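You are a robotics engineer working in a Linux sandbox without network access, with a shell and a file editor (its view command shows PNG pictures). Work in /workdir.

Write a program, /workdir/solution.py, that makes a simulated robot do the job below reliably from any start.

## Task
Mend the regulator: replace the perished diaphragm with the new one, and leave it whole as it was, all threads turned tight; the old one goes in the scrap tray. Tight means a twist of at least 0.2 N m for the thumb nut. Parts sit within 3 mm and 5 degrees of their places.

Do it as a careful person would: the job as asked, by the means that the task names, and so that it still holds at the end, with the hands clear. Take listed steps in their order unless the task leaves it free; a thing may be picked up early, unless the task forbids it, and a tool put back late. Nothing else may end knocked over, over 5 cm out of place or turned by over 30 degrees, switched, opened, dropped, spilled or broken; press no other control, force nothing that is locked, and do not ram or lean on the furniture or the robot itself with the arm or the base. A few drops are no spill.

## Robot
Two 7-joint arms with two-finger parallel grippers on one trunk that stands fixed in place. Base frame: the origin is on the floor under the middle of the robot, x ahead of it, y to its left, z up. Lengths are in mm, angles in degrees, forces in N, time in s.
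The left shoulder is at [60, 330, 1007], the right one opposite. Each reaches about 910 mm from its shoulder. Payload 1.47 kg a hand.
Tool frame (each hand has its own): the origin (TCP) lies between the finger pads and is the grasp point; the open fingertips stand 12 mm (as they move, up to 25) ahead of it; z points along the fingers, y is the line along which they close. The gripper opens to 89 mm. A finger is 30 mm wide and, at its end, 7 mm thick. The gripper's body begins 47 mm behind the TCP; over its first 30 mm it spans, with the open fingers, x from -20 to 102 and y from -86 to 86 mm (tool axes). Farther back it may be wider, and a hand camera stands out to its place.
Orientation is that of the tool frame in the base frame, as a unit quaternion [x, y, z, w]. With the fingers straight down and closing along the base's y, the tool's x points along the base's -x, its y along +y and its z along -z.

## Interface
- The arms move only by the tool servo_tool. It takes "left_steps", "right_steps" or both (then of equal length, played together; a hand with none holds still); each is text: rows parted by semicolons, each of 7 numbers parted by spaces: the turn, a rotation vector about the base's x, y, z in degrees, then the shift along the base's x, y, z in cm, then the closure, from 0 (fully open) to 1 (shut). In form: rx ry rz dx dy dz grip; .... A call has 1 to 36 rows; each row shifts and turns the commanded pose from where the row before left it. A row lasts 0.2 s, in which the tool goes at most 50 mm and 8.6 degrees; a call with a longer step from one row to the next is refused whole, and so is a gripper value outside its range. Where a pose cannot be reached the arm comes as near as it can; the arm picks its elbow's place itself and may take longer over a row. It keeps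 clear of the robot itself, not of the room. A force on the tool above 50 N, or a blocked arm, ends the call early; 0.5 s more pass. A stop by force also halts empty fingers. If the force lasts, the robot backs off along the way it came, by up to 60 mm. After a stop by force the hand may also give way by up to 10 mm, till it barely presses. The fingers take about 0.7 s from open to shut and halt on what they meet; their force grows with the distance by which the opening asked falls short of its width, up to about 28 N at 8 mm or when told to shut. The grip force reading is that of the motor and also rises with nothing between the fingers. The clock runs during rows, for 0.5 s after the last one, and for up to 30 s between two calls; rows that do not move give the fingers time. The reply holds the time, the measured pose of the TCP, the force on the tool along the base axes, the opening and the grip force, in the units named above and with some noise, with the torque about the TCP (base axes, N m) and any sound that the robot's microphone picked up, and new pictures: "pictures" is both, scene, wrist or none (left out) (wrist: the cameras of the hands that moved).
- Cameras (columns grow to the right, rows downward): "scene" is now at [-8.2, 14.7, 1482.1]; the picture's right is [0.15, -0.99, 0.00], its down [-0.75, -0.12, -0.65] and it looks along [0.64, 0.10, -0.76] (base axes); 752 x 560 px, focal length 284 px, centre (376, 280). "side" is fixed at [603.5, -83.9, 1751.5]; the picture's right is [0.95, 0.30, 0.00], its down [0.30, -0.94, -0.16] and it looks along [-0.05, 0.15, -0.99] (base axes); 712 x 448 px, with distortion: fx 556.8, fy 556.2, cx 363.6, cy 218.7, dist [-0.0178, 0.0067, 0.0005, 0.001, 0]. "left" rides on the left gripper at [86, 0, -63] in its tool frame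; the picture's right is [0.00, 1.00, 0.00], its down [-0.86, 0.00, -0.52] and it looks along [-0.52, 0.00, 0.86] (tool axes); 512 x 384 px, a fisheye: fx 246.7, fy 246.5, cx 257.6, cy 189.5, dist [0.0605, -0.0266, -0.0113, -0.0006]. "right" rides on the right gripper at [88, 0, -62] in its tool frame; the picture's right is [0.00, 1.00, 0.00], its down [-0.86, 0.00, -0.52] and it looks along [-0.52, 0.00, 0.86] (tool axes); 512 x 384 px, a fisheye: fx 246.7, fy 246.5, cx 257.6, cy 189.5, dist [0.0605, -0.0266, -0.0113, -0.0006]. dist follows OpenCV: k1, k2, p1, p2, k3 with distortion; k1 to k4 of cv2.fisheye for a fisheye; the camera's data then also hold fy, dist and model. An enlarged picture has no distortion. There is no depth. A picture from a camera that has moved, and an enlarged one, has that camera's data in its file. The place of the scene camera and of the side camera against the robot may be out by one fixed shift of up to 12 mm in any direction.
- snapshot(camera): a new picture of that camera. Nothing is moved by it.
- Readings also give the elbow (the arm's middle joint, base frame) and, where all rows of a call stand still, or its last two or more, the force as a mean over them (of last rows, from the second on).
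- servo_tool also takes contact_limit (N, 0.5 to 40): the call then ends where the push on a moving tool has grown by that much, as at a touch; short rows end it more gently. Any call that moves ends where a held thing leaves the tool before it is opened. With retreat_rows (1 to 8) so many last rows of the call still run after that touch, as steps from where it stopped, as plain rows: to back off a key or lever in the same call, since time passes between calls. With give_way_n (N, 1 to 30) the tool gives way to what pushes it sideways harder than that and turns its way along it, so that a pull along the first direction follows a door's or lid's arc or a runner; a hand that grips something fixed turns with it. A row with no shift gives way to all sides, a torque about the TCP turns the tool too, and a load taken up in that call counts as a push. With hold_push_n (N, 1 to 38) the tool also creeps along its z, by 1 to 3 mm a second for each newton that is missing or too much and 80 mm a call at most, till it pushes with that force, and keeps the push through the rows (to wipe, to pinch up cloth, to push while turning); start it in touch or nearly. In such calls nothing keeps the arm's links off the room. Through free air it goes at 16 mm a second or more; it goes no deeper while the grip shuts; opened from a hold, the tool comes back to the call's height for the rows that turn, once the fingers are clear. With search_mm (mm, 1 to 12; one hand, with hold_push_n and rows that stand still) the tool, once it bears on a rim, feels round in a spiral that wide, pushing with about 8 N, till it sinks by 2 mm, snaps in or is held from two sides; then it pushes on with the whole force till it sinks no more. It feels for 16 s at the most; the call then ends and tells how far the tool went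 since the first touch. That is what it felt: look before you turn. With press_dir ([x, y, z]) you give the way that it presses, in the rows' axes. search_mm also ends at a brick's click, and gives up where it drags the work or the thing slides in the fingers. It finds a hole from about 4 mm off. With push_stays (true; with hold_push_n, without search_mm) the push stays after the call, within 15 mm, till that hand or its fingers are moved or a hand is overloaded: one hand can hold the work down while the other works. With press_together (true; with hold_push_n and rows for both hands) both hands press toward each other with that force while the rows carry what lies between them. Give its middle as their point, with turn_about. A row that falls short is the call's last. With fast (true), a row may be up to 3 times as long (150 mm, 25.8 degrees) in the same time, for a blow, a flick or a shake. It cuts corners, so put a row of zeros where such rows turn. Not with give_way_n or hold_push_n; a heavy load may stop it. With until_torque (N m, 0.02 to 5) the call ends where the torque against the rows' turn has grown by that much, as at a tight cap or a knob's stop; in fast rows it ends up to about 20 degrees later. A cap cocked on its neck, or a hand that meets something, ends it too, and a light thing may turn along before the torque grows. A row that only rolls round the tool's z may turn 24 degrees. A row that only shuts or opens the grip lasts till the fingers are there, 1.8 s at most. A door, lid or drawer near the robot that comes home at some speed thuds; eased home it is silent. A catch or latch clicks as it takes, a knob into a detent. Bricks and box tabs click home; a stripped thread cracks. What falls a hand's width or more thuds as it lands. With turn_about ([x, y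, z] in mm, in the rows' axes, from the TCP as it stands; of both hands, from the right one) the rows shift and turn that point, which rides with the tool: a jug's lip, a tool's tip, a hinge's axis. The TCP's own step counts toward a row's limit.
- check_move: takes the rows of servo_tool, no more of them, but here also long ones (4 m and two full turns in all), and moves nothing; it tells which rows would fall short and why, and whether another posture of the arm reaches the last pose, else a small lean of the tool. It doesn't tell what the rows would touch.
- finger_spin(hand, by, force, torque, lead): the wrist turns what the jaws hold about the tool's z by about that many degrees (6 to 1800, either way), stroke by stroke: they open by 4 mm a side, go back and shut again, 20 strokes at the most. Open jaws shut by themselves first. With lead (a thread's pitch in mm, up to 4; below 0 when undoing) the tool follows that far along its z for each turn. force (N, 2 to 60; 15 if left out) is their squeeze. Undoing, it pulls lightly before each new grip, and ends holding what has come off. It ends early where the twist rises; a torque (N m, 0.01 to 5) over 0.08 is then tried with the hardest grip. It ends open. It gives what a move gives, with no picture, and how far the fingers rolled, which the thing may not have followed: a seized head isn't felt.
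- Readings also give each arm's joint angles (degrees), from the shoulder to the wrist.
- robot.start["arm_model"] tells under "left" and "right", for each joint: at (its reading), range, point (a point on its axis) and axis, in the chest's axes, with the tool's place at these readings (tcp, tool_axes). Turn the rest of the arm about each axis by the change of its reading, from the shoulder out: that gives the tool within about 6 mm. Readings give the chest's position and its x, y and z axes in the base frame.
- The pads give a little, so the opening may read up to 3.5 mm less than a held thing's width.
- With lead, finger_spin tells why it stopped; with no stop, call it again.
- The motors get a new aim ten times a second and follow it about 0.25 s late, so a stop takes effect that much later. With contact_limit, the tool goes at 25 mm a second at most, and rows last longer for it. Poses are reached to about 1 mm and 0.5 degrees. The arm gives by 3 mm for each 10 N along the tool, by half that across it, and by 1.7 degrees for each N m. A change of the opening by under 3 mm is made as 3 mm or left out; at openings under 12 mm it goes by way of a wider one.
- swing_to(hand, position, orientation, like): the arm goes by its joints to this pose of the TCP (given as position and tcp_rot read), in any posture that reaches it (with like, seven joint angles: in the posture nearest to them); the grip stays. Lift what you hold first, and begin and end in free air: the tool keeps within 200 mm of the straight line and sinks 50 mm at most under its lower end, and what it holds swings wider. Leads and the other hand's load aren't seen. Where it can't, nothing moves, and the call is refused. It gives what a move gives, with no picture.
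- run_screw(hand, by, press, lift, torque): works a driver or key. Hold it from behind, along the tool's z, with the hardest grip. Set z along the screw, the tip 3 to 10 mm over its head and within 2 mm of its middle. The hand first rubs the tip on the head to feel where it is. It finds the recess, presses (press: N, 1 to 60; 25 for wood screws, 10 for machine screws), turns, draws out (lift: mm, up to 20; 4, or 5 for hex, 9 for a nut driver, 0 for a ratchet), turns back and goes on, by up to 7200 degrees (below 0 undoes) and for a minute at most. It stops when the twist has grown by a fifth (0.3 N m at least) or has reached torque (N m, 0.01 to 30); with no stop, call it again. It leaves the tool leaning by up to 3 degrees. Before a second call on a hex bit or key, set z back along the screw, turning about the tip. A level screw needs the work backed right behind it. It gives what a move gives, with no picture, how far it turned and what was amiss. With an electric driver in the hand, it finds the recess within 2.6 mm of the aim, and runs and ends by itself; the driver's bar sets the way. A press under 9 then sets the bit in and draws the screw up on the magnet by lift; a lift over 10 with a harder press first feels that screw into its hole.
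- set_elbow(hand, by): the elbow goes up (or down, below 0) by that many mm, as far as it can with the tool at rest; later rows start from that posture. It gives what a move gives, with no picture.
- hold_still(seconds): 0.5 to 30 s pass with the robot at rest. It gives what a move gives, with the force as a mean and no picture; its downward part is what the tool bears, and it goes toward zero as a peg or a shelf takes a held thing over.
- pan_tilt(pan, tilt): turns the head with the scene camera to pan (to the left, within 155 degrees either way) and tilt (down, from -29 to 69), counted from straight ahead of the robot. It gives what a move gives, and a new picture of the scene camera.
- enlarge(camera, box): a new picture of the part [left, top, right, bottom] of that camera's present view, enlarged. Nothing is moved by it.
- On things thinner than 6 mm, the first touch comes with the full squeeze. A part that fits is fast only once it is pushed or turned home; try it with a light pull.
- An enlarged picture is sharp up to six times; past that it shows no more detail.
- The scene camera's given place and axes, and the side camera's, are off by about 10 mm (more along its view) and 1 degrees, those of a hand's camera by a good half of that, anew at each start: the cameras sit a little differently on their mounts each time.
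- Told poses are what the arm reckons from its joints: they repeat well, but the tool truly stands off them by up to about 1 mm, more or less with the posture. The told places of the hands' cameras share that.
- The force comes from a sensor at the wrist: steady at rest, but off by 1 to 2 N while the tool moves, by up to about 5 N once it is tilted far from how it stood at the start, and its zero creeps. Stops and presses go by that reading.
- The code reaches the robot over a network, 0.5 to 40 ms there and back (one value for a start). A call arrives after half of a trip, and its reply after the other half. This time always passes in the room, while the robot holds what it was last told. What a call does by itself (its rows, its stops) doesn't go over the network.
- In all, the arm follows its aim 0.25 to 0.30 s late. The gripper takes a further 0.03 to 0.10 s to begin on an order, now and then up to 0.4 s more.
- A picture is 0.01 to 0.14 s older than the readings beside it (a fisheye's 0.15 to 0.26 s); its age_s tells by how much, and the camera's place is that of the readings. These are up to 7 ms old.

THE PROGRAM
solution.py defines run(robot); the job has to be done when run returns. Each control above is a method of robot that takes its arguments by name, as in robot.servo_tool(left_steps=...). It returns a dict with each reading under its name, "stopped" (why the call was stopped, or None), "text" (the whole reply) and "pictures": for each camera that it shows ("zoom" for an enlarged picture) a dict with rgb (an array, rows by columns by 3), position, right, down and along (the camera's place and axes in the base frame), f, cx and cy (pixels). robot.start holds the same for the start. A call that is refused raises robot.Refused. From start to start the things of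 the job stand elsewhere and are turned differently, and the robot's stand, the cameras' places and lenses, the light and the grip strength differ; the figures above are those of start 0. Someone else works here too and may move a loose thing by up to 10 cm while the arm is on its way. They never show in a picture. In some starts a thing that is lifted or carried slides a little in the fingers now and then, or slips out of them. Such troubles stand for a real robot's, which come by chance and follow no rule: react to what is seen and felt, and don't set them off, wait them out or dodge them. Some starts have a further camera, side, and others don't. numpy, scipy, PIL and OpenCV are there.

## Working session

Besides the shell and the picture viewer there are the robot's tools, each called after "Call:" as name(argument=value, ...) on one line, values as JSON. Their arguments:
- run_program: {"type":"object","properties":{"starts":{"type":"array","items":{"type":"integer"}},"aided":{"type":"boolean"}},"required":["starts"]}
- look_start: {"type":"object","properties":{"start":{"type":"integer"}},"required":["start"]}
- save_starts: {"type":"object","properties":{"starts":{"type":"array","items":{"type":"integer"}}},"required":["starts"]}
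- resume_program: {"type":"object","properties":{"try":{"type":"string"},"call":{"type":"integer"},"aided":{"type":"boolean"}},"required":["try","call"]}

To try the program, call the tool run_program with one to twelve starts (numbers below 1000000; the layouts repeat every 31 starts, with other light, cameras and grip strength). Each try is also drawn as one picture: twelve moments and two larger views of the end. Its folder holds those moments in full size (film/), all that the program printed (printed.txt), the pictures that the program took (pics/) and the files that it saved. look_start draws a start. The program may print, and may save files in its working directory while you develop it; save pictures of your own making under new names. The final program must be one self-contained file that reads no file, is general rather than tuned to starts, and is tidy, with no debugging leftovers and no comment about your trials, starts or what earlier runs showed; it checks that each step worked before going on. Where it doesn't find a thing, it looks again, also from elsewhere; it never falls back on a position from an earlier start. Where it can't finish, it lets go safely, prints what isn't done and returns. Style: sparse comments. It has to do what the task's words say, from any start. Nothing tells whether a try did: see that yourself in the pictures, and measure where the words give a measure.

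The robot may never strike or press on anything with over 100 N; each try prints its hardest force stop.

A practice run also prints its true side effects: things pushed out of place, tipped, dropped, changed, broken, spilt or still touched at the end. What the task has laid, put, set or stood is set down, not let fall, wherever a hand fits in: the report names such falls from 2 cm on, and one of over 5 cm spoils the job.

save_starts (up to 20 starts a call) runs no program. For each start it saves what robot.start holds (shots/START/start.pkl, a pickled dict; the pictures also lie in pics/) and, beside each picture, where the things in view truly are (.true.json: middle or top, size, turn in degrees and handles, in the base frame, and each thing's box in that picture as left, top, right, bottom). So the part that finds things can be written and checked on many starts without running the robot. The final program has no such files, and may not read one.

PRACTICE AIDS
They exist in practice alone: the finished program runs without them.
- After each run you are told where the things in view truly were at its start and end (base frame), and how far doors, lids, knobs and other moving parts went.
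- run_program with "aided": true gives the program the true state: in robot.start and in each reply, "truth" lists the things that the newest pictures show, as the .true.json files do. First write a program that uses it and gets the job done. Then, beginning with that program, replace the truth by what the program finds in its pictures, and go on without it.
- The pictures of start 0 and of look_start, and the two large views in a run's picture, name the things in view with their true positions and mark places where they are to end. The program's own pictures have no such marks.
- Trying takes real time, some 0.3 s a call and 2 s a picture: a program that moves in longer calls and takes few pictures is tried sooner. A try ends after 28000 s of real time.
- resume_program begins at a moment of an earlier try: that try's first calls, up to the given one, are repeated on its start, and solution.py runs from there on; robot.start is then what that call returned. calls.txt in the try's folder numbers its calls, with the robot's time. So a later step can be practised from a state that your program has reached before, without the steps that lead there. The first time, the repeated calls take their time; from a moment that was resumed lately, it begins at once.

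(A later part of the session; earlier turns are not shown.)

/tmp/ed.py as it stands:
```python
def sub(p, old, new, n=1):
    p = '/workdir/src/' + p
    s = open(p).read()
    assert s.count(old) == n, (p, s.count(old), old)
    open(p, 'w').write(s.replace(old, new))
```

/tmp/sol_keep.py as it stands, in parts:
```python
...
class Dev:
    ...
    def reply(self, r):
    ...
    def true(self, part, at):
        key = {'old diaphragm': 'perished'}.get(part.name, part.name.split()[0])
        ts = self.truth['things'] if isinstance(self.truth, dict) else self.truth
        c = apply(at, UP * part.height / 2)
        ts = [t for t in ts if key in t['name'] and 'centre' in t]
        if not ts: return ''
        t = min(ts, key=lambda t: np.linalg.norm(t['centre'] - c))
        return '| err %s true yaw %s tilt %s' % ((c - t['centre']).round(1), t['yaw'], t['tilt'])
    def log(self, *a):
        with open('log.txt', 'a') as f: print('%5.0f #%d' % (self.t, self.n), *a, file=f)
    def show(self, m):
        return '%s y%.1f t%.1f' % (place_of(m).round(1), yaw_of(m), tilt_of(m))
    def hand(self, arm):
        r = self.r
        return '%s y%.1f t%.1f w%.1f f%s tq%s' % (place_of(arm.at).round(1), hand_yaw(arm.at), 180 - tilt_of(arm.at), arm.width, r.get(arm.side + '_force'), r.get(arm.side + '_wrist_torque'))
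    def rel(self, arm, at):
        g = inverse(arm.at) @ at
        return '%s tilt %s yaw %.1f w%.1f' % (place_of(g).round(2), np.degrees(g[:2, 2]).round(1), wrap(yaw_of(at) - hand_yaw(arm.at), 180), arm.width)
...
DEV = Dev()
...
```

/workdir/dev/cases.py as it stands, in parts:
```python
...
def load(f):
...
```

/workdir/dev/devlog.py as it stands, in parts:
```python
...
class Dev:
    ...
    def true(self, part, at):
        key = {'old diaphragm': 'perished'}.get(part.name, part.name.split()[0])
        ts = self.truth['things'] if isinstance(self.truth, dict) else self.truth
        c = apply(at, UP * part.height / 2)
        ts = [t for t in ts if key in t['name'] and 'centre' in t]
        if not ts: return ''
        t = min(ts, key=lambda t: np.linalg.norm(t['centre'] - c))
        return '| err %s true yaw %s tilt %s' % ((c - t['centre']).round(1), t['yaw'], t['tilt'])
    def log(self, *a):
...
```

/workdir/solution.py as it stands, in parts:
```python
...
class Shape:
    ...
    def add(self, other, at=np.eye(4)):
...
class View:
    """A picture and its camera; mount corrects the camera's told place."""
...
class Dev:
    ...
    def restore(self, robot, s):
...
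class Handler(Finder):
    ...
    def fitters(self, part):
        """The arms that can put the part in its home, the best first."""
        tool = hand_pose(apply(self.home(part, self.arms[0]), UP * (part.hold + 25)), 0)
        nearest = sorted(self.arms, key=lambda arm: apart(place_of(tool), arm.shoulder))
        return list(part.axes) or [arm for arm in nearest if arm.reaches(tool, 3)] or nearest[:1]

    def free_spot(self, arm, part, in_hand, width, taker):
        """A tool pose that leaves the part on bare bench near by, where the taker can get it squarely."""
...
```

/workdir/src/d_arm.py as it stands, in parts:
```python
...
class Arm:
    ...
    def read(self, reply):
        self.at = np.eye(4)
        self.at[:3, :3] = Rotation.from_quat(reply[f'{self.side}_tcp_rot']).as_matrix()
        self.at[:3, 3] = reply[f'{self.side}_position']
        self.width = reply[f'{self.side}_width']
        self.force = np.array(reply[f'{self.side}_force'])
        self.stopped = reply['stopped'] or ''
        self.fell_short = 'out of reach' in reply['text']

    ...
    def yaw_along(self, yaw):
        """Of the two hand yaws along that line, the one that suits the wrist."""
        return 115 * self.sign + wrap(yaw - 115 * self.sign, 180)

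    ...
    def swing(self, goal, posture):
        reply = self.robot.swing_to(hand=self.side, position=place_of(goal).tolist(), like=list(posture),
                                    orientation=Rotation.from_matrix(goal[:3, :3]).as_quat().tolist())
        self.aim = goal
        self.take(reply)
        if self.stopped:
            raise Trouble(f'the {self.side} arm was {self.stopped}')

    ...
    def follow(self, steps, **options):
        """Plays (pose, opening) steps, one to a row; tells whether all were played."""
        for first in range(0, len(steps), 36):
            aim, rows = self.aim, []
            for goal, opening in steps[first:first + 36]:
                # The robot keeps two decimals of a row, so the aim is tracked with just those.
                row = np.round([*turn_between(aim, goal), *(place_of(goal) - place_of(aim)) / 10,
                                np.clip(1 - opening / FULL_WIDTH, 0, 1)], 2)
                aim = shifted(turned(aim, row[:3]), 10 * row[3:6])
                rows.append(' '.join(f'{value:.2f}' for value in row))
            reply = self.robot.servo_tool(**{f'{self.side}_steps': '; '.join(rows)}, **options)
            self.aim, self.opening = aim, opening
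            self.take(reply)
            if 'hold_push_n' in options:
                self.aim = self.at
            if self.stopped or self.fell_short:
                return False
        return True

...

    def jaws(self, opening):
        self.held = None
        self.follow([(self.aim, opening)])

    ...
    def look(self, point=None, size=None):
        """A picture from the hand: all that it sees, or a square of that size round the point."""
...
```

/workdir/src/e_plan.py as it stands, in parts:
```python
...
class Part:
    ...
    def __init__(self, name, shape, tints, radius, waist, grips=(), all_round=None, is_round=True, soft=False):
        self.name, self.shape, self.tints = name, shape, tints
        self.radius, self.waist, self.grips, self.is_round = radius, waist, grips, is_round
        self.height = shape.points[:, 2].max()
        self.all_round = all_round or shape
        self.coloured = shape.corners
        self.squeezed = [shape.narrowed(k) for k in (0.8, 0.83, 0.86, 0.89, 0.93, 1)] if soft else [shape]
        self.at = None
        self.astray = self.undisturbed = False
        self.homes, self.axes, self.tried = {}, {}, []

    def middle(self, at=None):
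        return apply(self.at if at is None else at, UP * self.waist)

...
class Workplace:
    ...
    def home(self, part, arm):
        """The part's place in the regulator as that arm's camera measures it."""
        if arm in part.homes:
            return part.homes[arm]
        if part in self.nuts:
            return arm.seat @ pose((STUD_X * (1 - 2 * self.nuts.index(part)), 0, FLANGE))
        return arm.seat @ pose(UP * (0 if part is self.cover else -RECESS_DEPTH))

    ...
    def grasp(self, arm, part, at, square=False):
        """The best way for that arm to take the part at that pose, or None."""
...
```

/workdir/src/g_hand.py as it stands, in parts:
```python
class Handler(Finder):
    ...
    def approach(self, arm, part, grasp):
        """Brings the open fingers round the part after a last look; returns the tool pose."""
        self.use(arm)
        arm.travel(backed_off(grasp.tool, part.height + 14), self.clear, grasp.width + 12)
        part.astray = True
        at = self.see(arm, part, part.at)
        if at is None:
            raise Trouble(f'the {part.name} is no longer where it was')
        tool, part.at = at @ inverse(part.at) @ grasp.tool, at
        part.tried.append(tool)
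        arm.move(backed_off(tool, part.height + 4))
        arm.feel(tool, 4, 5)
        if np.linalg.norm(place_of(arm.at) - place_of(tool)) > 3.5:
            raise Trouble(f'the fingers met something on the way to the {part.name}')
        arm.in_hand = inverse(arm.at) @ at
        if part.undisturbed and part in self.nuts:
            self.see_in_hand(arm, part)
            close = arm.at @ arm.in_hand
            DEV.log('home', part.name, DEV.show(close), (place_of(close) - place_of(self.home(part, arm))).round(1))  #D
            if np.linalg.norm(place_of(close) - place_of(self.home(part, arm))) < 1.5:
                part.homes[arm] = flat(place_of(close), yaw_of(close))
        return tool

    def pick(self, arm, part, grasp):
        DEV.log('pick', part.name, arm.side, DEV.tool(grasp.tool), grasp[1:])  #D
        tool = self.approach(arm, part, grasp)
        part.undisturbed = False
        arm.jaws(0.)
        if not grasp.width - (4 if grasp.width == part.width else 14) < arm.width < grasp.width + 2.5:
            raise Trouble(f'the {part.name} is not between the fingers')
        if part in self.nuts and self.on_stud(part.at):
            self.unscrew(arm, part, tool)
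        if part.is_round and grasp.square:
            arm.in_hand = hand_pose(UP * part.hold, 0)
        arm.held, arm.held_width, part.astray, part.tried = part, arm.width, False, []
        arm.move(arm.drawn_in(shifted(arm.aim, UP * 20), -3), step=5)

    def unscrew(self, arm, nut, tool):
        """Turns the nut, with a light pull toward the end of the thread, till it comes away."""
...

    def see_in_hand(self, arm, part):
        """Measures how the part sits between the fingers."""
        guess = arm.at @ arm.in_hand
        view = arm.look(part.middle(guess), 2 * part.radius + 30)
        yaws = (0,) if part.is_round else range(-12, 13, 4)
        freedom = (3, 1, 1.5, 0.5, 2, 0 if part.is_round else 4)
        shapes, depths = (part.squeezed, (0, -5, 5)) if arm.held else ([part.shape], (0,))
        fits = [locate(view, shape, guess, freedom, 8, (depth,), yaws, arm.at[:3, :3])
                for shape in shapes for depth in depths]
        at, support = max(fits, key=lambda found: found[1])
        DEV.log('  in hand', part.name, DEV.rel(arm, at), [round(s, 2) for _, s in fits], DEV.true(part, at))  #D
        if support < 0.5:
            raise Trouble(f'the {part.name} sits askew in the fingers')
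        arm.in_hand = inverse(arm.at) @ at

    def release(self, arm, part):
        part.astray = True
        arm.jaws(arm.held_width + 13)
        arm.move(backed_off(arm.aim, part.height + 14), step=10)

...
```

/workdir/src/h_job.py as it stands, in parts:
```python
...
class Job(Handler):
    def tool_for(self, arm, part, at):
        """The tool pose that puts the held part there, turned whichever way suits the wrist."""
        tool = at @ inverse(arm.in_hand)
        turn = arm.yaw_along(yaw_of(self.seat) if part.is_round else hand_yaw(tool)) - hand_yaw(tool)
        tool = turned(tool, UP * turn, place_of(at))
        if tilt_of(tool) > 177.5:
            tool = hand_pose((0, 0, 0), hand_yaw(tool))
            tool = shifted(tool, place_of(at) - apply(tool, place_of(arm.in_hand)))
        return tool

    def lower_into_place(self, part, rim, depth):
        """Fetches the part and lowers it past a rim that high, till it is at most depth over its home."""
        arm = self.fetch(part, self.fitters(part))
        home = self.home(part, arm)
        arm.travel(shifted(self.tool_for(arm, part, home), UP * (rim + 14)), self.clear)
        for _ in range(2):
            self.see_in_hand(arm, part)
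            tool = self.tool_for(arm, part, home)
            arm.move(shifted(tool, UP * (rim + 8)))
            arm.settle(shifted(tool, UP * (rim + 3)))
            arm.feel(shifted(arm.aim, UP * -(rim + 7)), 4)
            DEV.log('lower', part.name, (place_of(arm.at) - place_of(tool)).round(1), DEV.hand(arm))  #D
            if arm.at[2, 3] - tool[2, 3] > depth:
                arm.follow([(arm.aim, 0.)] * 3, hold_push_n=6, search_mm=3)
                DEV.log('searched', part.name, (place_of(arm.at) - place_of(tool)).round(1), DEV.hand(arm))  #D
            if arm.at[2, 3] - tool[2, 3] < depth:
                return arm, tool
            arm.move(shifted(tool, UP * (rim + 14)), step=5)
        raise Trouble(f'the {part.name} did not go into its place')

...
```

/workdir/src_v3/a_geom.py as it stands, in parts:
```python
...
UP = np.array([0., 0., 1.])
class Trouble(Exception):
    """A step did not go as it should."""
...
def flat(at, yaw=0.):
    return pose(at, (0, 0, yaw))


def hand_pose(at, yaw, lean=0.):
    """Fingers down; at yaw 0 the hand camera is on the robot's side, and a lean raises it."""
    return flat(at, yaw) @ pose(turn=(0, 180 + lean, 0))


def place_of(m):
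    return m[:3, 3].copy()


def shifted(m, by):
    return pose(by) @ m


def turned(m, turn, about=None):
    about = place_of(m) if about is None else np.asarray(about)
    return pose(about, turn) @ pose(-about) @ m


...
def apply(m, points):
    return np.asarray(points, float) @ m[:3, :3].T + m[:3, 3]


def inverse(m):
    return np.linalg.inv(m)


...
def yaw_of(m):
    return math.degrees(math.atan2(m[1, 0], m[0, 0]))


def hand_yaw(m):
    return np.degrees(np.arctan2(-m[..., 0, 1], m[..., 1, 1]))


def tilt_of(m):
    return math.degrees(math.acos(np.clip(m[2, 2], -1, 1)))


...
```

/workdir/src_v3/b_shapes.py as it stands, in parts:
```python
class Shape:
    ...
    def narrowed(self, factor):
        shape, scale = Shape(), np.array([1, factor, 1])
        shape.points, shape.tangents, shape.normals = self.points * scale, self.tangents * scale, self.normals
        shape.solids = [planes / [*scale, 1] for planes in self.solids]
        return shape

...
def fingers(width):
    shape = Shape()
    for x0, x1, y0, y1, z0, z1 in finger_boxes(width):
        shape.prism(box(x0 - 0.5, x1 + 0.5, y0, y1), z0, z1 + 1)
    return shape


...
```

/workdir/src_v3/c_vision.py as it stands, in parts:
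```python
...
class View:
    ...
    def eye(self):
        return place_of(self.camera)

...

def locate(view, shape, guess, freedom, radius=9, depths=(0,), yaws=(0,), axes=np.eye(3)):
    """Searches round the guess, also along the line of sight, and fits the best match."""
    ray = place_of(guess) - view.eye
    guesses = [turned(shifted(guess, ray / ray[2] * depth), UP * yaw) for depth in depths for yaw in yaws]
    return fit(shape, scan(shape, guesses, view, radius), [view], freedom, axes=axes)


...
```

View /workdir/v.png

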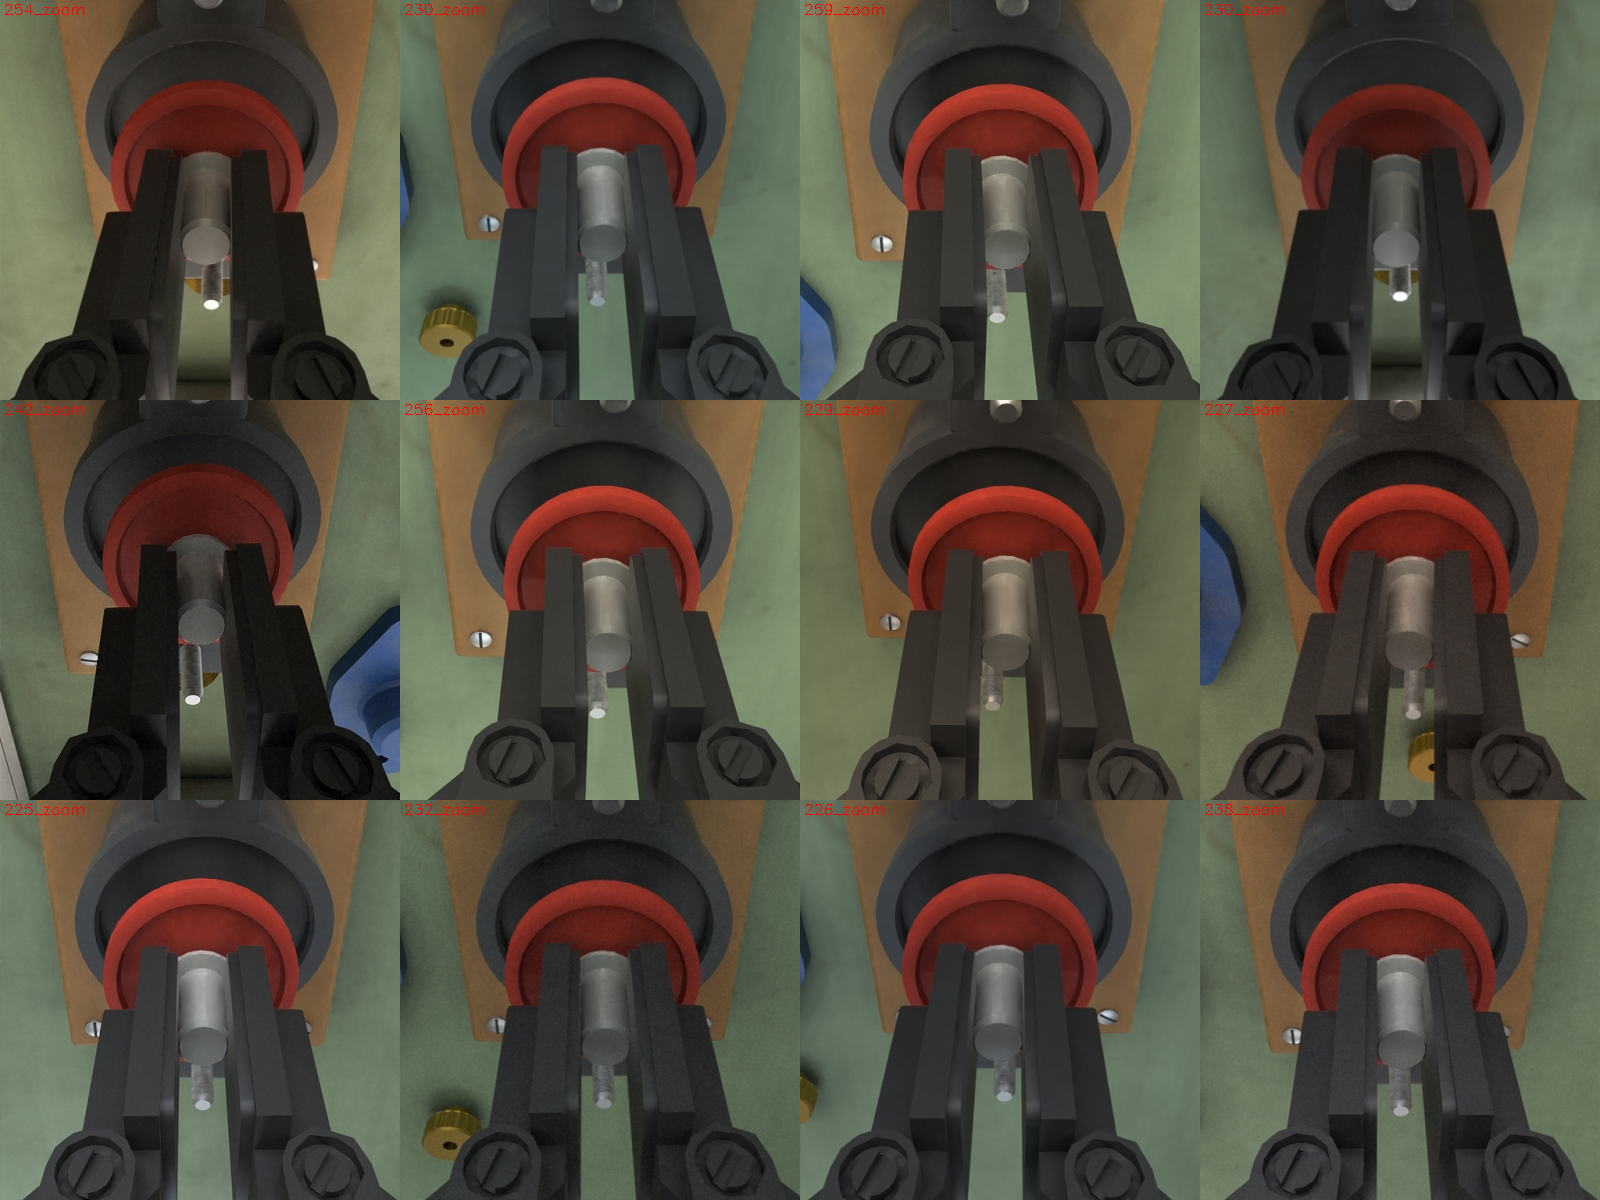

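```bash
cd /workdir && cat > /tmp/e3.py <<'EOF'
exec(open('/tmp/ed.py').read())
sub('d_arm.py', '''        self.force = np.array(reply[f'{self.side}_force'])
''', '''        self.force = np.array(reply[f'{self.side}_force'])
        self.joints = reply[f'{self.side}_joint angles']
''')
sub('d_arm.py', '''            if 'hold_push_n' in options:
                self.aim = self.at
''', '')
sub('d_arm.py', '''    def jaws(self, opening):''', '''    def press(self, force, **options):
        """Pushes along the fingers; then sets the commanded pose, which the push leaves open, to the true one."""
        self.follow([(self.aim, self.opening)] * 3, hold_push_n=force, **options)
        self.swing(self.at, self.joints)

    def jaws(self, opening):''')
sub('e_plan.py', "        self.squeezed = [shape.narrowed(k) for k in (0.8, 0.83, 0.86, 0.89, 0.93, 1)] if soft else [shape]\n",
 "        self.squeezed = shape.narrowed(0.86) if soft else shape\n")
s = open('/workdir/src/g_hand.py').read()
a = s.index('    def see_in_hand'); b = s.index('    def release')
s = s[:a] + '''    def see_in_hand(self, arm, part):
        """The part's pose between the fingers. One that has slid down in them shows as shifted sideways."""
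        guess = arm.at @ arm.in_hand
        view = arm.look(part.middle(guess), 2 * part.radius + 30)
        if part.is_round:
            guess = turned(guess, UP * (hand_yaw(arm.at) - yaw_of(guess)))
        at, support = locate(view, part.squeezed if arm.held else part.shape, guess,
                             (3, 3, 0, 0, 0, 0 if part.is_round else 4), 8,
                             yaws=(0,) if part.is_round else range(-12, 13, 4))
        shift = place_of(inverse(arm.at) @ at) - place_of(arm.in_hand)
        DEV.log('  in hand', part.name, DEV.rel(arm, at), round(support, 2), shift.round(1), DEV.true(part, at))  #D
        if support < 0.5 or abs(shift[0]) > 1.7 or abs(shift[1]) > 4:
            raise Trouble(f'the {part.name} has shifted between the fingers')
        return at

''' + s[b:]
open('/workdir/src/g_hand.py', 'w').write(s)
sub('g_hand.py', '''            self.see_in_hand(arm, part)
            close = arm.at @ arm.in_hand
            DEV.log('home', part.name, DEV.show(close), (place_of(close) - place_of(self.home(part, arm))).round(1))  #D
            if np.linalg.norm(place_of(close) - place_of(self.home(part, arm))) < 1.5:
                part.homes[arm] = flat(place_of(close), yaw_of(close))
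''', '''            part.homes[arm] = self.see_in_hand(arm, part)
''')
sub('g_hand.py', '''            self.unscrew(arm, part, tool)
        if part.is_round and grasp.square:
            arm.in_hand = hand_pose(UP * part.hold, 0)
''', '''            self.unscrew(arm, part, tool)
            arm.in_hand = hand_pose(UP * part.hold, 0)
''')
sub('h_job.py', '''        tool = at @ inverse(arm.in_hand)
        turn = arm.yaw_along(yaw_of(self.seat) if part.is_round else hand_yaw(tool)) - hand_yaw(tool)
        tool = turned(tool, UP * turn, place_of(at))
        if tilt_of(tool) > 177.5:
            tool = hand_pose((0, 0, 0), hand_yaw(tool))
            tool = shifted(tool, place_of(at) - apply(tool, place_of(arm.in_hand)))
        return tool
''', '''        yaw = yaw_of(self.seat) if part.is_round else hand_yaw(at @ inverse(arm.in_hand))
        tool = hand_pose((0, 0, 0), arm.yaw_along(yaw))
        return shifted(tool, place_of(at) - apply(tool, place_of(arm.in_hand)))
''')
sub('h_job.py', '''            self.see_in_hand(arm, part)
            tool''', '''            arm.in_hand = inverse(arm.at) @ self.see_in_hand(arm, part)
            if arm not in part.homes:
                # The jaws centre the part; the camera's own error cancels only against a home that it measured.
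                arm.in_hand[1, 3] = 0
            tool''')
sub('h_job.py', '''            if arm.at[2, 3] - tool[2, 3] > depth:
                arm.follow([(arm.aim, 0.)] * 3, hold_push_n=6, search_mm=3)
                DEV.log('searched', part.name, (place_of(arm.at) - place_of(tool)).round(1), DEV.hand(arm))  #D
''', '''            for options in ({}, {'search_mm': 3}):
                if arm.at[2, 3] - tool[2, 3] > depth:
                    arm.press(7, **options)
                    DEV.log('searched', options, part.name, (place_of(arm.at) - place_of(tool)).round(1), DEV.hand(arm))  #D
''')
sub('c_vision.py', '''def locate(view, shape, guess, freedom, radius=9, depths=(0,), yaws=(0,), axes=np.eye(3)):''', '''def locate(view, shape, guess, freedom, radius=9, depths=(0,), yaws=(0,)):''')
sub('c_vision.py', "[view], freedom, axes=axes)", "[view], freedom)")
EOF
python3 /tmp/e3.py && ./build.sh dev && sed -n '/def approach/,/def unscrew/p' src/g_hand.py
```

```text
1527 solution.py
    def approach(self, arm, part, grasp):
        """Brings the open fingers round the part after a last look; returns the tool pose."""
        self.use(arm)
        arm.travel(backed_off(grasp.tool, part.height + 14), self.clear, grasp.width + 12)
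        part.astray = True
        at = self.see(arm, part, part.at)
        if at is None:
            raise Trouble(f'the {part.name} is no longer where it was')
        tool, part.at = at @ inverse(part.at) @ grasp.tool, at
        part.tried.append(tool)
        arm.move(backed_off(tool, part.height + 4))
        arm.feel(tool, 4, 5)
        if np.linalg.norm(place_of(arm.at) - place_of(tool)) > 3.5:
            raise Trouble(f'the fingers met something on the way to the {part.name}')
        arm.in_hand = inverse(arm.at) @ at
        if part.undisturbed and part in self.nuts:
            part.homes[arm] = self.see_in_hand(arm, part)
        return tool

    def pick(self, arm, part, grasp):
        DEV.log('pick', part.name, arm.side, DEV.tool(grasp.tool), grasp[1:])  #D
        tool = self.approach(arm, part, grasp)
        part.undisturbed = False
        arm.jaws(0.)
        if not grasp.width - (4 if grasp.width == part.width else 14) < arm.width < grasp.width + 2.5:
            raise Trouble(f'the {part.name} is not between the fingers')
        if part in self.nuts and self.on_stud(part.at):
            self.unscrew(arm, part, tool)
            arm.in_hand = hand_pose(UP * part.hold, 0)
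        arm.held, arm.held_width, part.astray, part.tried = part, arm.width, False, []
        arm.move(arm.drawn_in(shifted(arm.aim, UP * 20), -3), step=5)

    def unscrew(self, arm, nut, tool):
```

Call:
run_program(starts=[11,12,13,14,0,9,1,33,37,41], aided=true)

```text
start 11: the program ran to its end; ended at 813 s after 344 calls; force stops 0; side effects: none; picture: runs/024_start11/film.png
truly, at the start (base frame, mm): new diaphragm middle [646.0, -216.0, 751.0], turned 128.0 degrees; regulator cover middle [655.0, -20.0, 814.0], turned -90.0 degrees; thumb nut middle [655.0, 24.0, 816.0], turned -90.0 degrees; thumb nut middle [655.0, -64.0, 816.0], turned -90.0 degrees; scrap top [655.0, 250.0, 744.0], turned -90.0 degrees; scrap tray middle [655.0, 250.0, 754.0], turned -90.0 degrees
truly, at the end (base frame, mm): new diaphragm middle [655.0, -20.0, 806.0], turned 128.0 degrees; regulator cover middle [655.0, -21.0, 814.0], turned -90.0 degrees; thumb nut middle [655.0, 24.0, 816.0], turned -74.0 degrees; thumb nut middle [655.0, -64.0, 816.0], turned -77.0 degrees; perished diaphragm middle [656.0, 250.0, 755.0], turned -90.0 degrees; scrap top [655.0, 250.0, 744.0], turned -90.0 degrees
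While fitting the cover: the cover is no longer where it was.

start 12: the program ran to its end; ended at 800 s after 333 calls; force stops 0; side effects: none; picture: runs/024_start12/film.png
truly, at the start (base frame, mm): new diaphragm middle [659.0, -186.0, 751.0], turned 79.0 degrees; regulator cover middle [655.0, -20.0, 814.0], turned -90.0 degrees; thumb nut middle [655.0, 24.0, 816.0], turned -90.0 degrees; thumb nut middle [655.0, -64.0, 816.0], turned -90.0 degrees; scrap top [655.0, 250.0, 744.0], turned -90.0 degrees; scrap tray middle [655.0, 250.0, 754.0], turned -90.0 degrees
truly, at the end (base frame, mm): new diaphragm middle [655.0, -20.0, 806.0], turned 80.0 degrees; regulator cover middle [655.0, -21.0, 814.0], turned -90.0 degrees; thumb nut middle [655.0, 24.0, 816.0], turned -78.0 degrees; thumb nut middle [655.0, -64.0, 816.0], turned -76.0 degrees; perished diaphragm middle [655.0, 249.0, 755.0], turned -90.0 degrees; scrap top [655.0, 250.0, 744.0], turned -90.0 degrees

start 13: the program ran to its end; ended at 777 s after 329 calls; force stops 0; side effects: none; picture: runs/024_start13/film.png
truly, at the start (base frame, mm): new diaphragm middle [641.0, -281.0, 751.0], turned -6.0 degrees; regulator cover middle [655.0, -70.0, 814.0], turned -90.0 degrees; thumb nut middle [655.0, -26.0, 816.0], turned -90.0 degrees; thumb nut middle [655.0, -114.0, 816.0], turned -90.0 degrees; scrap top [655.0, 200.0, 744.0], turned -90.0 degrees
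truly, at the end (base frame, mm): new diaphragm middle [655.0, -70.0, 806.0], turned -6.0 degrees; regulator cover middle [655.0, -70.0, 814.0], turned -90.0 degrees; thumb nut middle [655.0, -26.0, 816.0], turned -77.0 degrees; thumb nut middle [655.0, -114.0, 816.0], turned -77.0 degrees; perished diaphragm middle [655.0, 199.0, 755.0], turned -92.0 degrees; scrap top [655.0, 200.0, 744.0], turned -90.0 degrees

start 14: the program ran to its end; ended at 807 s after 344 calls; force stops 0; side effects: none; picture: runs/024_start14/film.png
truly, at the start (base frame, mm): new diaphragm middle [727.0, -198.0, 751.0], turned -78.0 degrees; regulator cover middle [655.0, -20.0, 814.0], turned -90.0 degrees; thumb nut middle [655.0, 24.0, 816.0], turned -90.0 degrees; thumb nut middle [655.0, -64.0, 816.0], turned -90.0 degrees; scrap top [655.0, 250.0, 744.0], turned -90.0 degrees
truly, at the end (base frame, mm): new diaphragm middle [654.0, -20.0, 806.0], turned -138.0 degrees; regulator cover middle [654.0, -21.0, 814.0], turned -90.0 degrees; thumb nut middle [655.0, 24.0, 816.0], turned -78.0 degrees; thumb nut middle [655.0, -64.0, 816.0], turned -76.0 degrees; perished diaphragm middle [656.0, 250.0, 755.0], turned -90.0 degrees; scrap top [655.0, 250.0, 744.0], turned -90.0 degrees

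start 0: the program ran to its end; ended at 444 s after 192 calls; force stops 0; side effects: none; picture: runs/024_start0/film.png
truly, at the start (base frame, mm): new diaphragm middle [608.0, -197.0, 751.0], turned -146.0 degrees; regulator cover middle [655.0, -20.0, 814.0], turned -90.0 degrees; thumb nut middle [655.0, 24.0, 816.0], turned -90.0 degrees; thumb nut middle [655.0, -64.0, 816.0], turned -90.0 degrees; scrap top [655.0, 250.0, 744.0], turned -90.0 degrees
truly, at the end (base frame, mm): new diaphragm middle [608.0, -197.0, 751.0], turned -146.0 degrees; regulator cover middle [568.0, 43.0, 765.0], turned -77.0 degrees; thumb nut middle [545.0, 24.0, 748.0], turned -43.0 degrees; thumb nut middle [550.0, -67.0, 748.0], turned -67.0 degrees; perished diaphragm middle [655.0, -20.0, 806.0], turned -90.0 degrees; scrap top [655.0, 250.0, 744.0], turned -90.0 degrees
While taking off the cover: the cover slipped out of the fingers.
While taking off the cover: there is no free place for the cover.
While taking off the cover: there is no free place for the cover.
While taking off the cover: there is no free place for the cover.
While taking off the cover: there is no free place for the cover.
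While taking off the cover: there is no free place for the cover.
While taking off the cover: there is no free place for the cover.
While taking off the cover: there is no free place for the cover.
While taking off the cover: there is no free place for the cover.
Not done: taking off the cover, scrapping the old diaphragm, fitting the new diaphragm, fitting the cover, fitting the first nut, fitting the second nut, checking that the second nut is tight, checking that the first nut is tight.

start 9: the program ran to its end; ended at 767 s after 329 calls; force stops 0; side effects: none; picture: runs/024_start9/film.png
truly, at the start (base frame, mm): new diaphragm middle [641.0, -302.0, 751.0], turned 60.0 degrees; regulator cover middle [655.0, -120.0, 814.0], turned -90.0 degrees; thumb nut middle [655.0, -76.0, 816.0], turned -90.0 degrees; thumb nut middle [655.0, -164.0, 816.0], turned -90.0 degrees; scrap top [655.0, 150.0, 744.0], turned -90.0 degrees
truly, at the end (base frame, mm): new diaphragm middle [655.0, -120.0, 806.0], turned 61.0 degrees; regulator cover middle [655.0, -121.0, 814.0], turned -90.0 degrees; thumb nut middle [655.0, -76.0, 816.0], turned -77.0 degrees; thumb nut middle [655.0, -164.0, 816.0], turned -79.0 degrees; perished diaphragm middle [656.0, 149.0, 755.0], turned -88.0 degrees; scrap top [655.0, 150.0, 744.0], turned -90.0 degrees

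start 1: the program ran to its end; ended at 781 s after 332 calls; force stops 0; side effects: none; picture: runs/024_start1/film.png
truly, at the start (base frame, mm): new diaphragm middle [617.0, -86.0, 751.0], turned -117.0 degrees; regulator cover middle [705.0, 80.0, 814.0], turned -90.0 degrees; thumb nut middle [705.0, 124.0, 816.0], turned -90.0 degrees; thumb nut middle [705.0, 36.0, 816.0], turned -90.0 degrees; scrap top [705.0, 350.0, 744.0], turned -90.0 degrees; scrap tray middle [705.0, 350.0, 754.0], turned -90.0 degrees
truly, at the end (base frame, mm): new diaphragm middle [704.0, 79.0, 806.0], turned -116.0 degrees; regulator cover middle [704.0, 79.0, 814.0], turned -90.0 degrees; thumb nut middle [705.0, 124.0, 816.0], turned -77.0 degrees; thumb nut middle [705.0, 36.0, 816.0], turned -76.0 degrees; perished diaphragm middle [704.0, 350.0, 755.0], turned -80.0 degrees; scrap top [705.0, 350.0, 744.0], turned -90.0 degrees
While fitting the second nut: the thumb nut has shifted between the fingers.

start 33: the program ran to its end; ended at 823 s after 355 calls; force stops 0; side effects: none; picture: runs/024_start33/film.png
truly, at the start (base frame, mm): new diaphragm middle [744.0, -109.0, 751.0], turned -40.0 degrees; regulator cover middle [655.0, -120.0, 814.0], turned -90.0 degrees; thumb nut middle [655.0, -76.0, 816.0], turned -90.0 degrees; thumb nut middle [655.0, -164.0, 816.0], turned -90.0 degrees; scrap top [655.0, 150.0, 744.0], turned -90.0 degrees; scrap tray middle [655.0, 150.0, 754.0], turned -90.0 degrees
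truly, at the end (base frame, mm): new diaphragm middle [656.0, -120.0, 806.0], turned -101.0 degrees; regulator cover middle [656.0, -120.0, 814.0], turned -90.0 degrees; thumb nut middle [655.0, -76.0, 816.0], turned -75.0 degrees; thumb nut middle [655.0, -164.0, 816.0], turned -77.0 degrees; perished diaphragm middle [656.0, 149.0, 755.0], turned -93.0 degrees; scrap top [655.0, 150.0, 744.0], turned -90.0 degrees
While scrapping the old diaphragm: the old diaphragm is no longer where it was.

start 37: the program ran to its end; ended at 811 s after 343 calls; force stops 0; side effects: none; picture: runs/024_start37/film.png
truly, at the start (base frame, mm): new diaphragm middle [532.0, 21.0, 751.0], turned -68.0 degrees; regulator cover middle [655.0, 30.0, 814.0], turned -90.0 degrees; thumb nut middle [655.0, 74.0, 816.0], turned -90.0 degrees; thumb nut middle [655.0, -14.0, 816.0], turned -90.0 degrees; scrap top [655.0, 300.0, 744.0], turned -90.0 degrees; scrap tray middle [655.0, 300.0, 754.0], turned -90.0 degrees
truly, at the end (base frame, mm): new diaphragm middle [656.0, 30.0, 806.0], turned -71.0 degrees; regulator cover middle [656.0, 29.0, 814.0], turned -90.0 degrees; thumb nut middle [655.0, 74.0, 816.0], turned 138.0 degrees; thumb nut middle [655.0, -14.0, 816.0], turned -77.0 degrees; perished diaphragm middle [655.0, 300.0, 755.0], turned -89.0 degrees; scrap top [655.0, 300.0, 744.0], turned -90.0 degrees
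While taking off the first nut: the thumb nut slipped out of the fingers.

start 41: the program ran to its end; ended at 841 s after 354 calls; force stops 0; side effects: none; picture: runs/024_start41/film.png
truly, at the start (base frame, mm): new diaphragm middle [748.0, -90.0, 751.0], turned 157.0 degrees; regulator cover middle [655.0, -20.0, 814.0], turned -90.0 degrees; thumb nut middle [655.0, 24.0, 816.0], turned -90.0 degrees; thumb nut middle [655.0, -64.0, 816.0], turned -90.0 degrees; scrap top [655.0, 250.0, 744.0], turned -90.0 degrees; scrap tray middle [655.0, 250.0, 754.0], turned -90.0 degrees
truly, at the end (base frame, mm): new diaphragm middle [656.0, -20.0, 806.0], turned 99.0 degrees; regulator cover middle [656.0, -20.0, 814.0], turned -90.0 degrees; thumb nut middle [655.0, 24.0, 816.0], turned -92.0 degrees; thumb nut middle [655.0, -64.0, 816.0], turned -77.0 degrees; perished diaphragm middle [655.0, 250.0, 755.0], turned -89.0 degrees; scrap top [655.0, 250.0, 744.0], turned -90.0 degrees
```

```bash
cd /workdir; dev/lg 024_start0 135 175; for s in 37 1 33 11; do echo "--- $s"; grep -B5 -A8 TROUBLE runs/024_start$s/log.txt | grep -v "reply\|hypoth\|stroke" | sed 's/np.int64//; s/np.True_/T/; s/np.False_/F/; s/np.float64//; s/true yaw/ty/' | cut -c1-180; done
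```

```text
  347 #137 free after 25 [655.2 -63.  849.2] y-44.5 t0.3 w24.8 f[0.5, 0.1, -0.2] tq[-0.01, 0.08, 0.0]
  357 #141 set down thumb nut [549.6 -65.9 767.9] y-105.0 t0.2 w24.8 f[0.4, 0.2, 0.4] tq[-0.02, 0.05, 0.01] True 0.6
  359 #144   see thumb nut [549.7 -68.7 739. ] y90.7 t0.0 1.0 1.0 | err [-0.3 -1.7 -1. ] ty -67.0 tilt 0
  359 #144 == taking off the cover
  364 #147 pick cover right [654.4 -20.9 834.8] y-89 lean -0 roll 0 ((34), T, (0.03468402909875113))
  368 #149   see cover [655.1 -20.9 798.5] y90.9 t0.0 0.81 1.0 | err [ 0.1 -0.9 -1.5] ty -90.0 tilt 0
  376 #154     reply: stopped in row 6 (right hand): the held thing left the tool; the commanded pose is now the measured one
  376 #154 TROUBLE the cover slipped out of the fingers
  388 #162   examine cover [563.7  39.9 750.8] y103.9 t19.5 0.9 | err [-0.6 -0.2 -1. ] ty -77.0 tilt 20
  409 #168 TROUBLE there is no free place for the cover
  414 #171 TROUBLE there is no free place for the cover
  418 #174 TROUBLE there is no free place for the cover
--- 37
  205 #86 free after 25 [655.5  75.2 849.2] y134.4 t0.2 w24.8 f[0.8, 0.1, -0.6] tq[0.0, 0.13, -0.01]
  206 #87 TROUBLE the thumb nut slipped out of the fingers
  217 #93   examine thumb nut [682.3  46.4 843.3] y0.5 t10.4 0.0 | err [26.4 61.5 35.1] ty -90.0 tilt 0
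  227 #99   examine thumb nut [729.5 250.2 750.8] y0.4 t89.7 0.64 | err [ 0.5  1.6 -1.1] ty -85.0 tilt 90
  237 #101 pick thumb nut left [739.5 250.7 775.9] y-177 lean 30 roll 0 ((26), F, (179.4172320971802))
  243 #103   see thumb nut [729.  251.4 749.1] y2.9 t89.7 0.84 1.0 | err [-0.1  2.8 -2.9] ty -85.0 tilt 90
  260 #110 set down thumb nut [656.  213.1 771.4] y90.1 t55.1 w25.6 f[0.4, 0.4, -0.2] tq[-0.06, 0.03, -0.05] True -2.8
--- 1
  592 #252   see thumb nut [704.4 123.9 808.1] y89.5 t0.0 0.97 1.0 | err [-0.6 -0.1  0.1] ty -75.0 tilt 0
  592 #252 == fitting the second nut
  592 #252 pick thumb nut left [599.2  35.4 767.8] y75 lean -0 roll 0 ((26), T, (0.7723405399652211))
  595 #255   see thumb nut [599.5  35.9 739.8] y89.6 t0.0 0.99 1.0 | err [-0.5  0.9 -0.2] ty -68.0 tilt 0
  604 #261   in hand thumb nut [ 3.36 -0.39 27.49] tilt [0.  0.5] yaw 0.0 w25.0 0.73 [ 3.3 -0.8 -0. ] | err [ 0.2 -3.1  3.8] ty -54.0 tilt 2
  604 #261 TROUBLE the thumb nut has shifted between the fingers
  618 #268 set down thumb nut [600.  150.1 771.1] y90.2 t0.3 w25.0 f[-0.6, -0.2, 1.0] tq[0.03, -0.11, -0.01] True 3.6
  620 #271   see thumb nut [599.1 150.3 739.5] y89.6 t0.0 1.0 1.0 | err [-0.9  0.3 -0.5] ty -54.0 tilt 0
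  620 #271 pick thumb nut left [599.1 150.  767.8] y90 lean -0 roll 0 ((26), T, (0.022340539965221035))
  624 #274   see thumb nut [599.2 150.  740. ] y89.6 t0.0 1.0 1.0 | err [-0.8 -0.  -0. ] ty -54.0 tilt 0
  632 #280   in hand thumb nut [-0.08  0.31 27.6 ] tilt [-0.  0.] yaw 0.0 w25.0 1.0 [-0.1  0.3  0. ] | err [-0.2  0.3  0.5] ty -54.0 tilt 0
  636 #283 lower thumb nut [0.1 0.6 6.2] [704.8  35.6 841.7] y89.8 t0.2 w25.0 f[-0.8, 0.4, 0.9] tq[0.03, -0.06, 0.0]
--- 33
  396 #164 set down old diaphragm [566.2  40.7 774.3] y-89.8 t0.3 w10.7 f[-0.1, 0.9, 0.1] tq[-0.14, 0.02, 0.0] True 0.1
  398 #167   see old diaphragm [566.9  40.7 740.3] y89.5 t0.0 0.93 0.95 | err [0.9 0.7 0.3] ty -89.0 tilt 0
  398 #167 pick old diaphragm left [566.9  40.7 774.4] y90 lean -0 roll 0 ((12), T, (0.023968398800080733))
  408 #173   see old diaphragm [566.7  48.8 740.4] y89.5 t0.0 0.0 0.0 | err [-71.3   8.8   0.4] ty -92.0 tilt 0
  408 #173 TROUBLE the old diaphragm is no longer where it was
  422 #182   examine old diaphragm [649.7  40.1 741. ] y-102.8 t0.6 0.86 | err [ 0.7 -0.8  1. ] ty -92.0 tilt 0
  422 #182 pick old diaphragm left [649.7  40.1 774.4] y90 lean -0 roll 0 ((12), T, (0.023968398800080733))
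  430 #184   see old diaphragm [649.7  40.1 740.4] y89.5 t0.0 0.91 0.9 | err [ 0.7 -0.9  0.4] ty -92.0 tilt 0
  441 #191   see scrap tray [655.4 149.4 739.9] y0.1 t0.0 0.77 1.0 | err [ 0.4 -0.6 -0.1] ty -90.0 tilt 0
  448 #194 set down old diaphragm [655.4 148.9 778.6] y89.8 t0.3 w10.7 f[-0.4, 0.7, 0.3] tq[-0.09, -0.07, 0.03] True -0.1
  450 #197   see old diaphragm [656.1 149.  744. ] y89.5 t0.0 0.93 0.7 | err [0.1 0.  0. ] ty -93.0 tilt 0
--- 11
  449 #200 lower new diaphragm [ 0.  -0.   0.5] [654.5 -19.6 829.4] y-89.8 t0.4 w10.7 f[0.3, 0.1, 0.5] tq[0.0, 0.01, -0.02]
  452 #203   see new diaphragm [654.4 -19.8 794.9] y90.2 t0.0 0.85 0.86 | err [-0.6  0.2 -0.1] ty 128.0 tilt 0
  452 #203 == fitting the cover
  452 #203 pick cover right [ 555.1 -175.1  775.4] y-90 lean -0 roll 0 ((34), T, (0.0063668595863035195))
  456 #206   see cover [ 547.9 -172.1  739.6] y82.7 t0.0 0.1 0.31 | err [ 4.9 60.9 -0.4] ty -90.0 tilt 0
  456 #206 TROUBLE the cover is no longer where it was
  468 #215   examine cover [ 543.  -233.1  739.7] y90.3 t0.0 0.87 | err [ 0.  -0.1 -0.3] ty -90.0 tilt 0
  468 #215 pick cover right [ 543.  -233.1  775.4] y-90 lean -0 roll 0 ((34), T, (0.012707844240107846))
  480 #217   see cover [ 543.  -233.1  739.7] y90.2 t0.0 0.94 1.0 | err [-0.  -0.1 -0.3] ty -90.0 tilt 0
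  491 #223   in hand cover [-0.15 -0.11 35.  ] tilt [-0.2  0. ] yaw 0.3 w34.5 0.83 [-0.2 -0.  -0. ] | err [-0.  -0.2  0.3] ty -89.0 tilt 0
  497 #226 lower cover [0.7 0.1 0.5] [655.2 -19.7 835.5] y-90.2 t0.3 w34.5 f[0.3, 0.1, 0.8] tq[0.01, -0.01, -0.01]
  500 #229   see cover [654.8 -19.7 799.8] y90.0 t0.0 0.83 1.0 | err [-0.2  0.3 -0.2] ty -90.0 tilt 0
```

View /workdir/runs/024_start0/film.png

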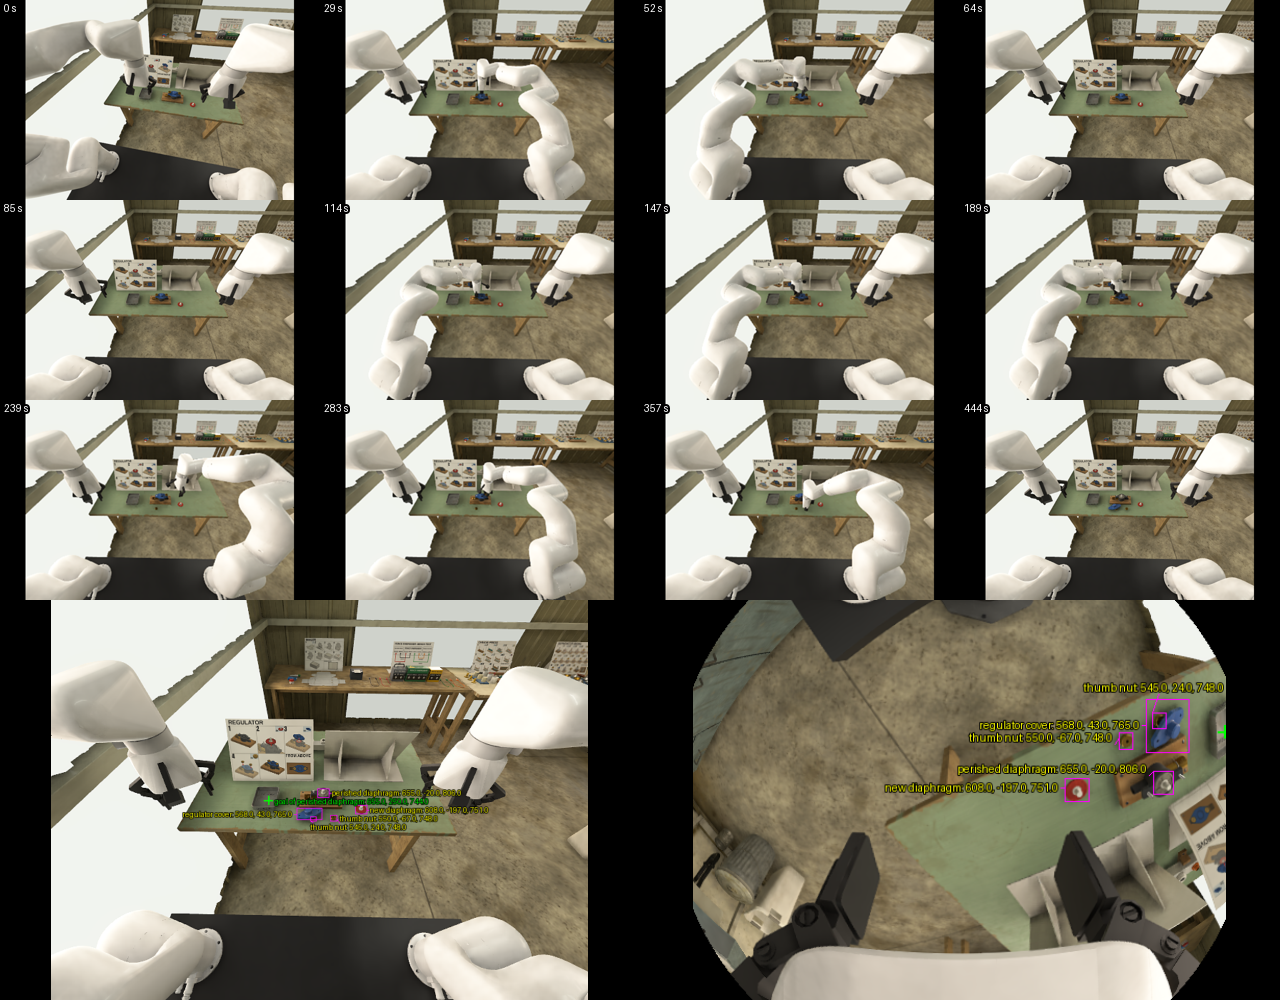

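```bash
cd /workdir && cat > dev/fs.py <<'EOF'
import glob, pickle, sys, os, json, re
import numpy as np, cv2
G={'__name__':__name__}
exec(open('/workdir/solution.py').read(), G); globals().update(G)
DEV.log=lambda *a: None
class R:
    start=None; Refused=Exception
def job_at(run,n):
    return DEV.restore(R(), pickle.load(open('%s/state_%03d.pkl'%(run,n),'rb')))
def view_at(run,n):
    metas=pickle.load(open(run+'/pics.pkl','rb')); m=metas[n]
    for f in glob.glob(run+'/pics/*.json'):
        if 'true' in f: continue
        j=json.load(open(f))
        if np.allclose(j['position'],m['key'][0],atol=.06) and abs(j['f']-m['key'][1])<.1 and abs(j['cx']-m['key'][2])<.1:
            v=View({**j,'rgb':cv2.imread(f[:-5]+'.png')[...,::-1].copy()},m['mount']); v.fingers.add(fingers(m['width']),m['tool']); v.meta=m; v.file=f[:-5]+'.png'
            return v
EOF
cat > /tmp/t.py <<'EOF'
exec(open('/workdir/dev/fs.py').read())
run='runs/024_start0'; job=job_at(run,168); v=view_at(run,168)
job.overview=lambda *a: v
part=job.cover
for arm in job.arms:
    g=job.grasp(arm,part,part.at); print(arm.side, g and (DEV.tool(g.tool), g[1:]))
    for taker in job.arms:
        try: print('  ',taker.side, DEV.tool(job.free_spot(arm,part,inverse(g.tool)@part.at,g.width,taker)))
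        except Trouble as e: print('  ',taker.side,e)
print([a.side for a in job.fitters(part)], v.meta['side'])
EOF
python3 /tmp/t.py
```

```text
left ('[573.   47.2 784.7] y-152 lean -19 roll 3', (np.int64(34), np.True_, np.float64(24.111823922206217)))
   left [549.4 179.1 774.8] y-164 lean -0 roll 0
   right there is no free place for the cover
right ('[569.4  43.8 788.6] y-138 lean -19 roll -2', (np.int64(34), np.False_, np.float64(36.26350945304003)))
   left there is no free place for the cover
   right [ 654.2 -324.   776.8] y-149 lean -0 roll 0
['right', 'left'] left
```

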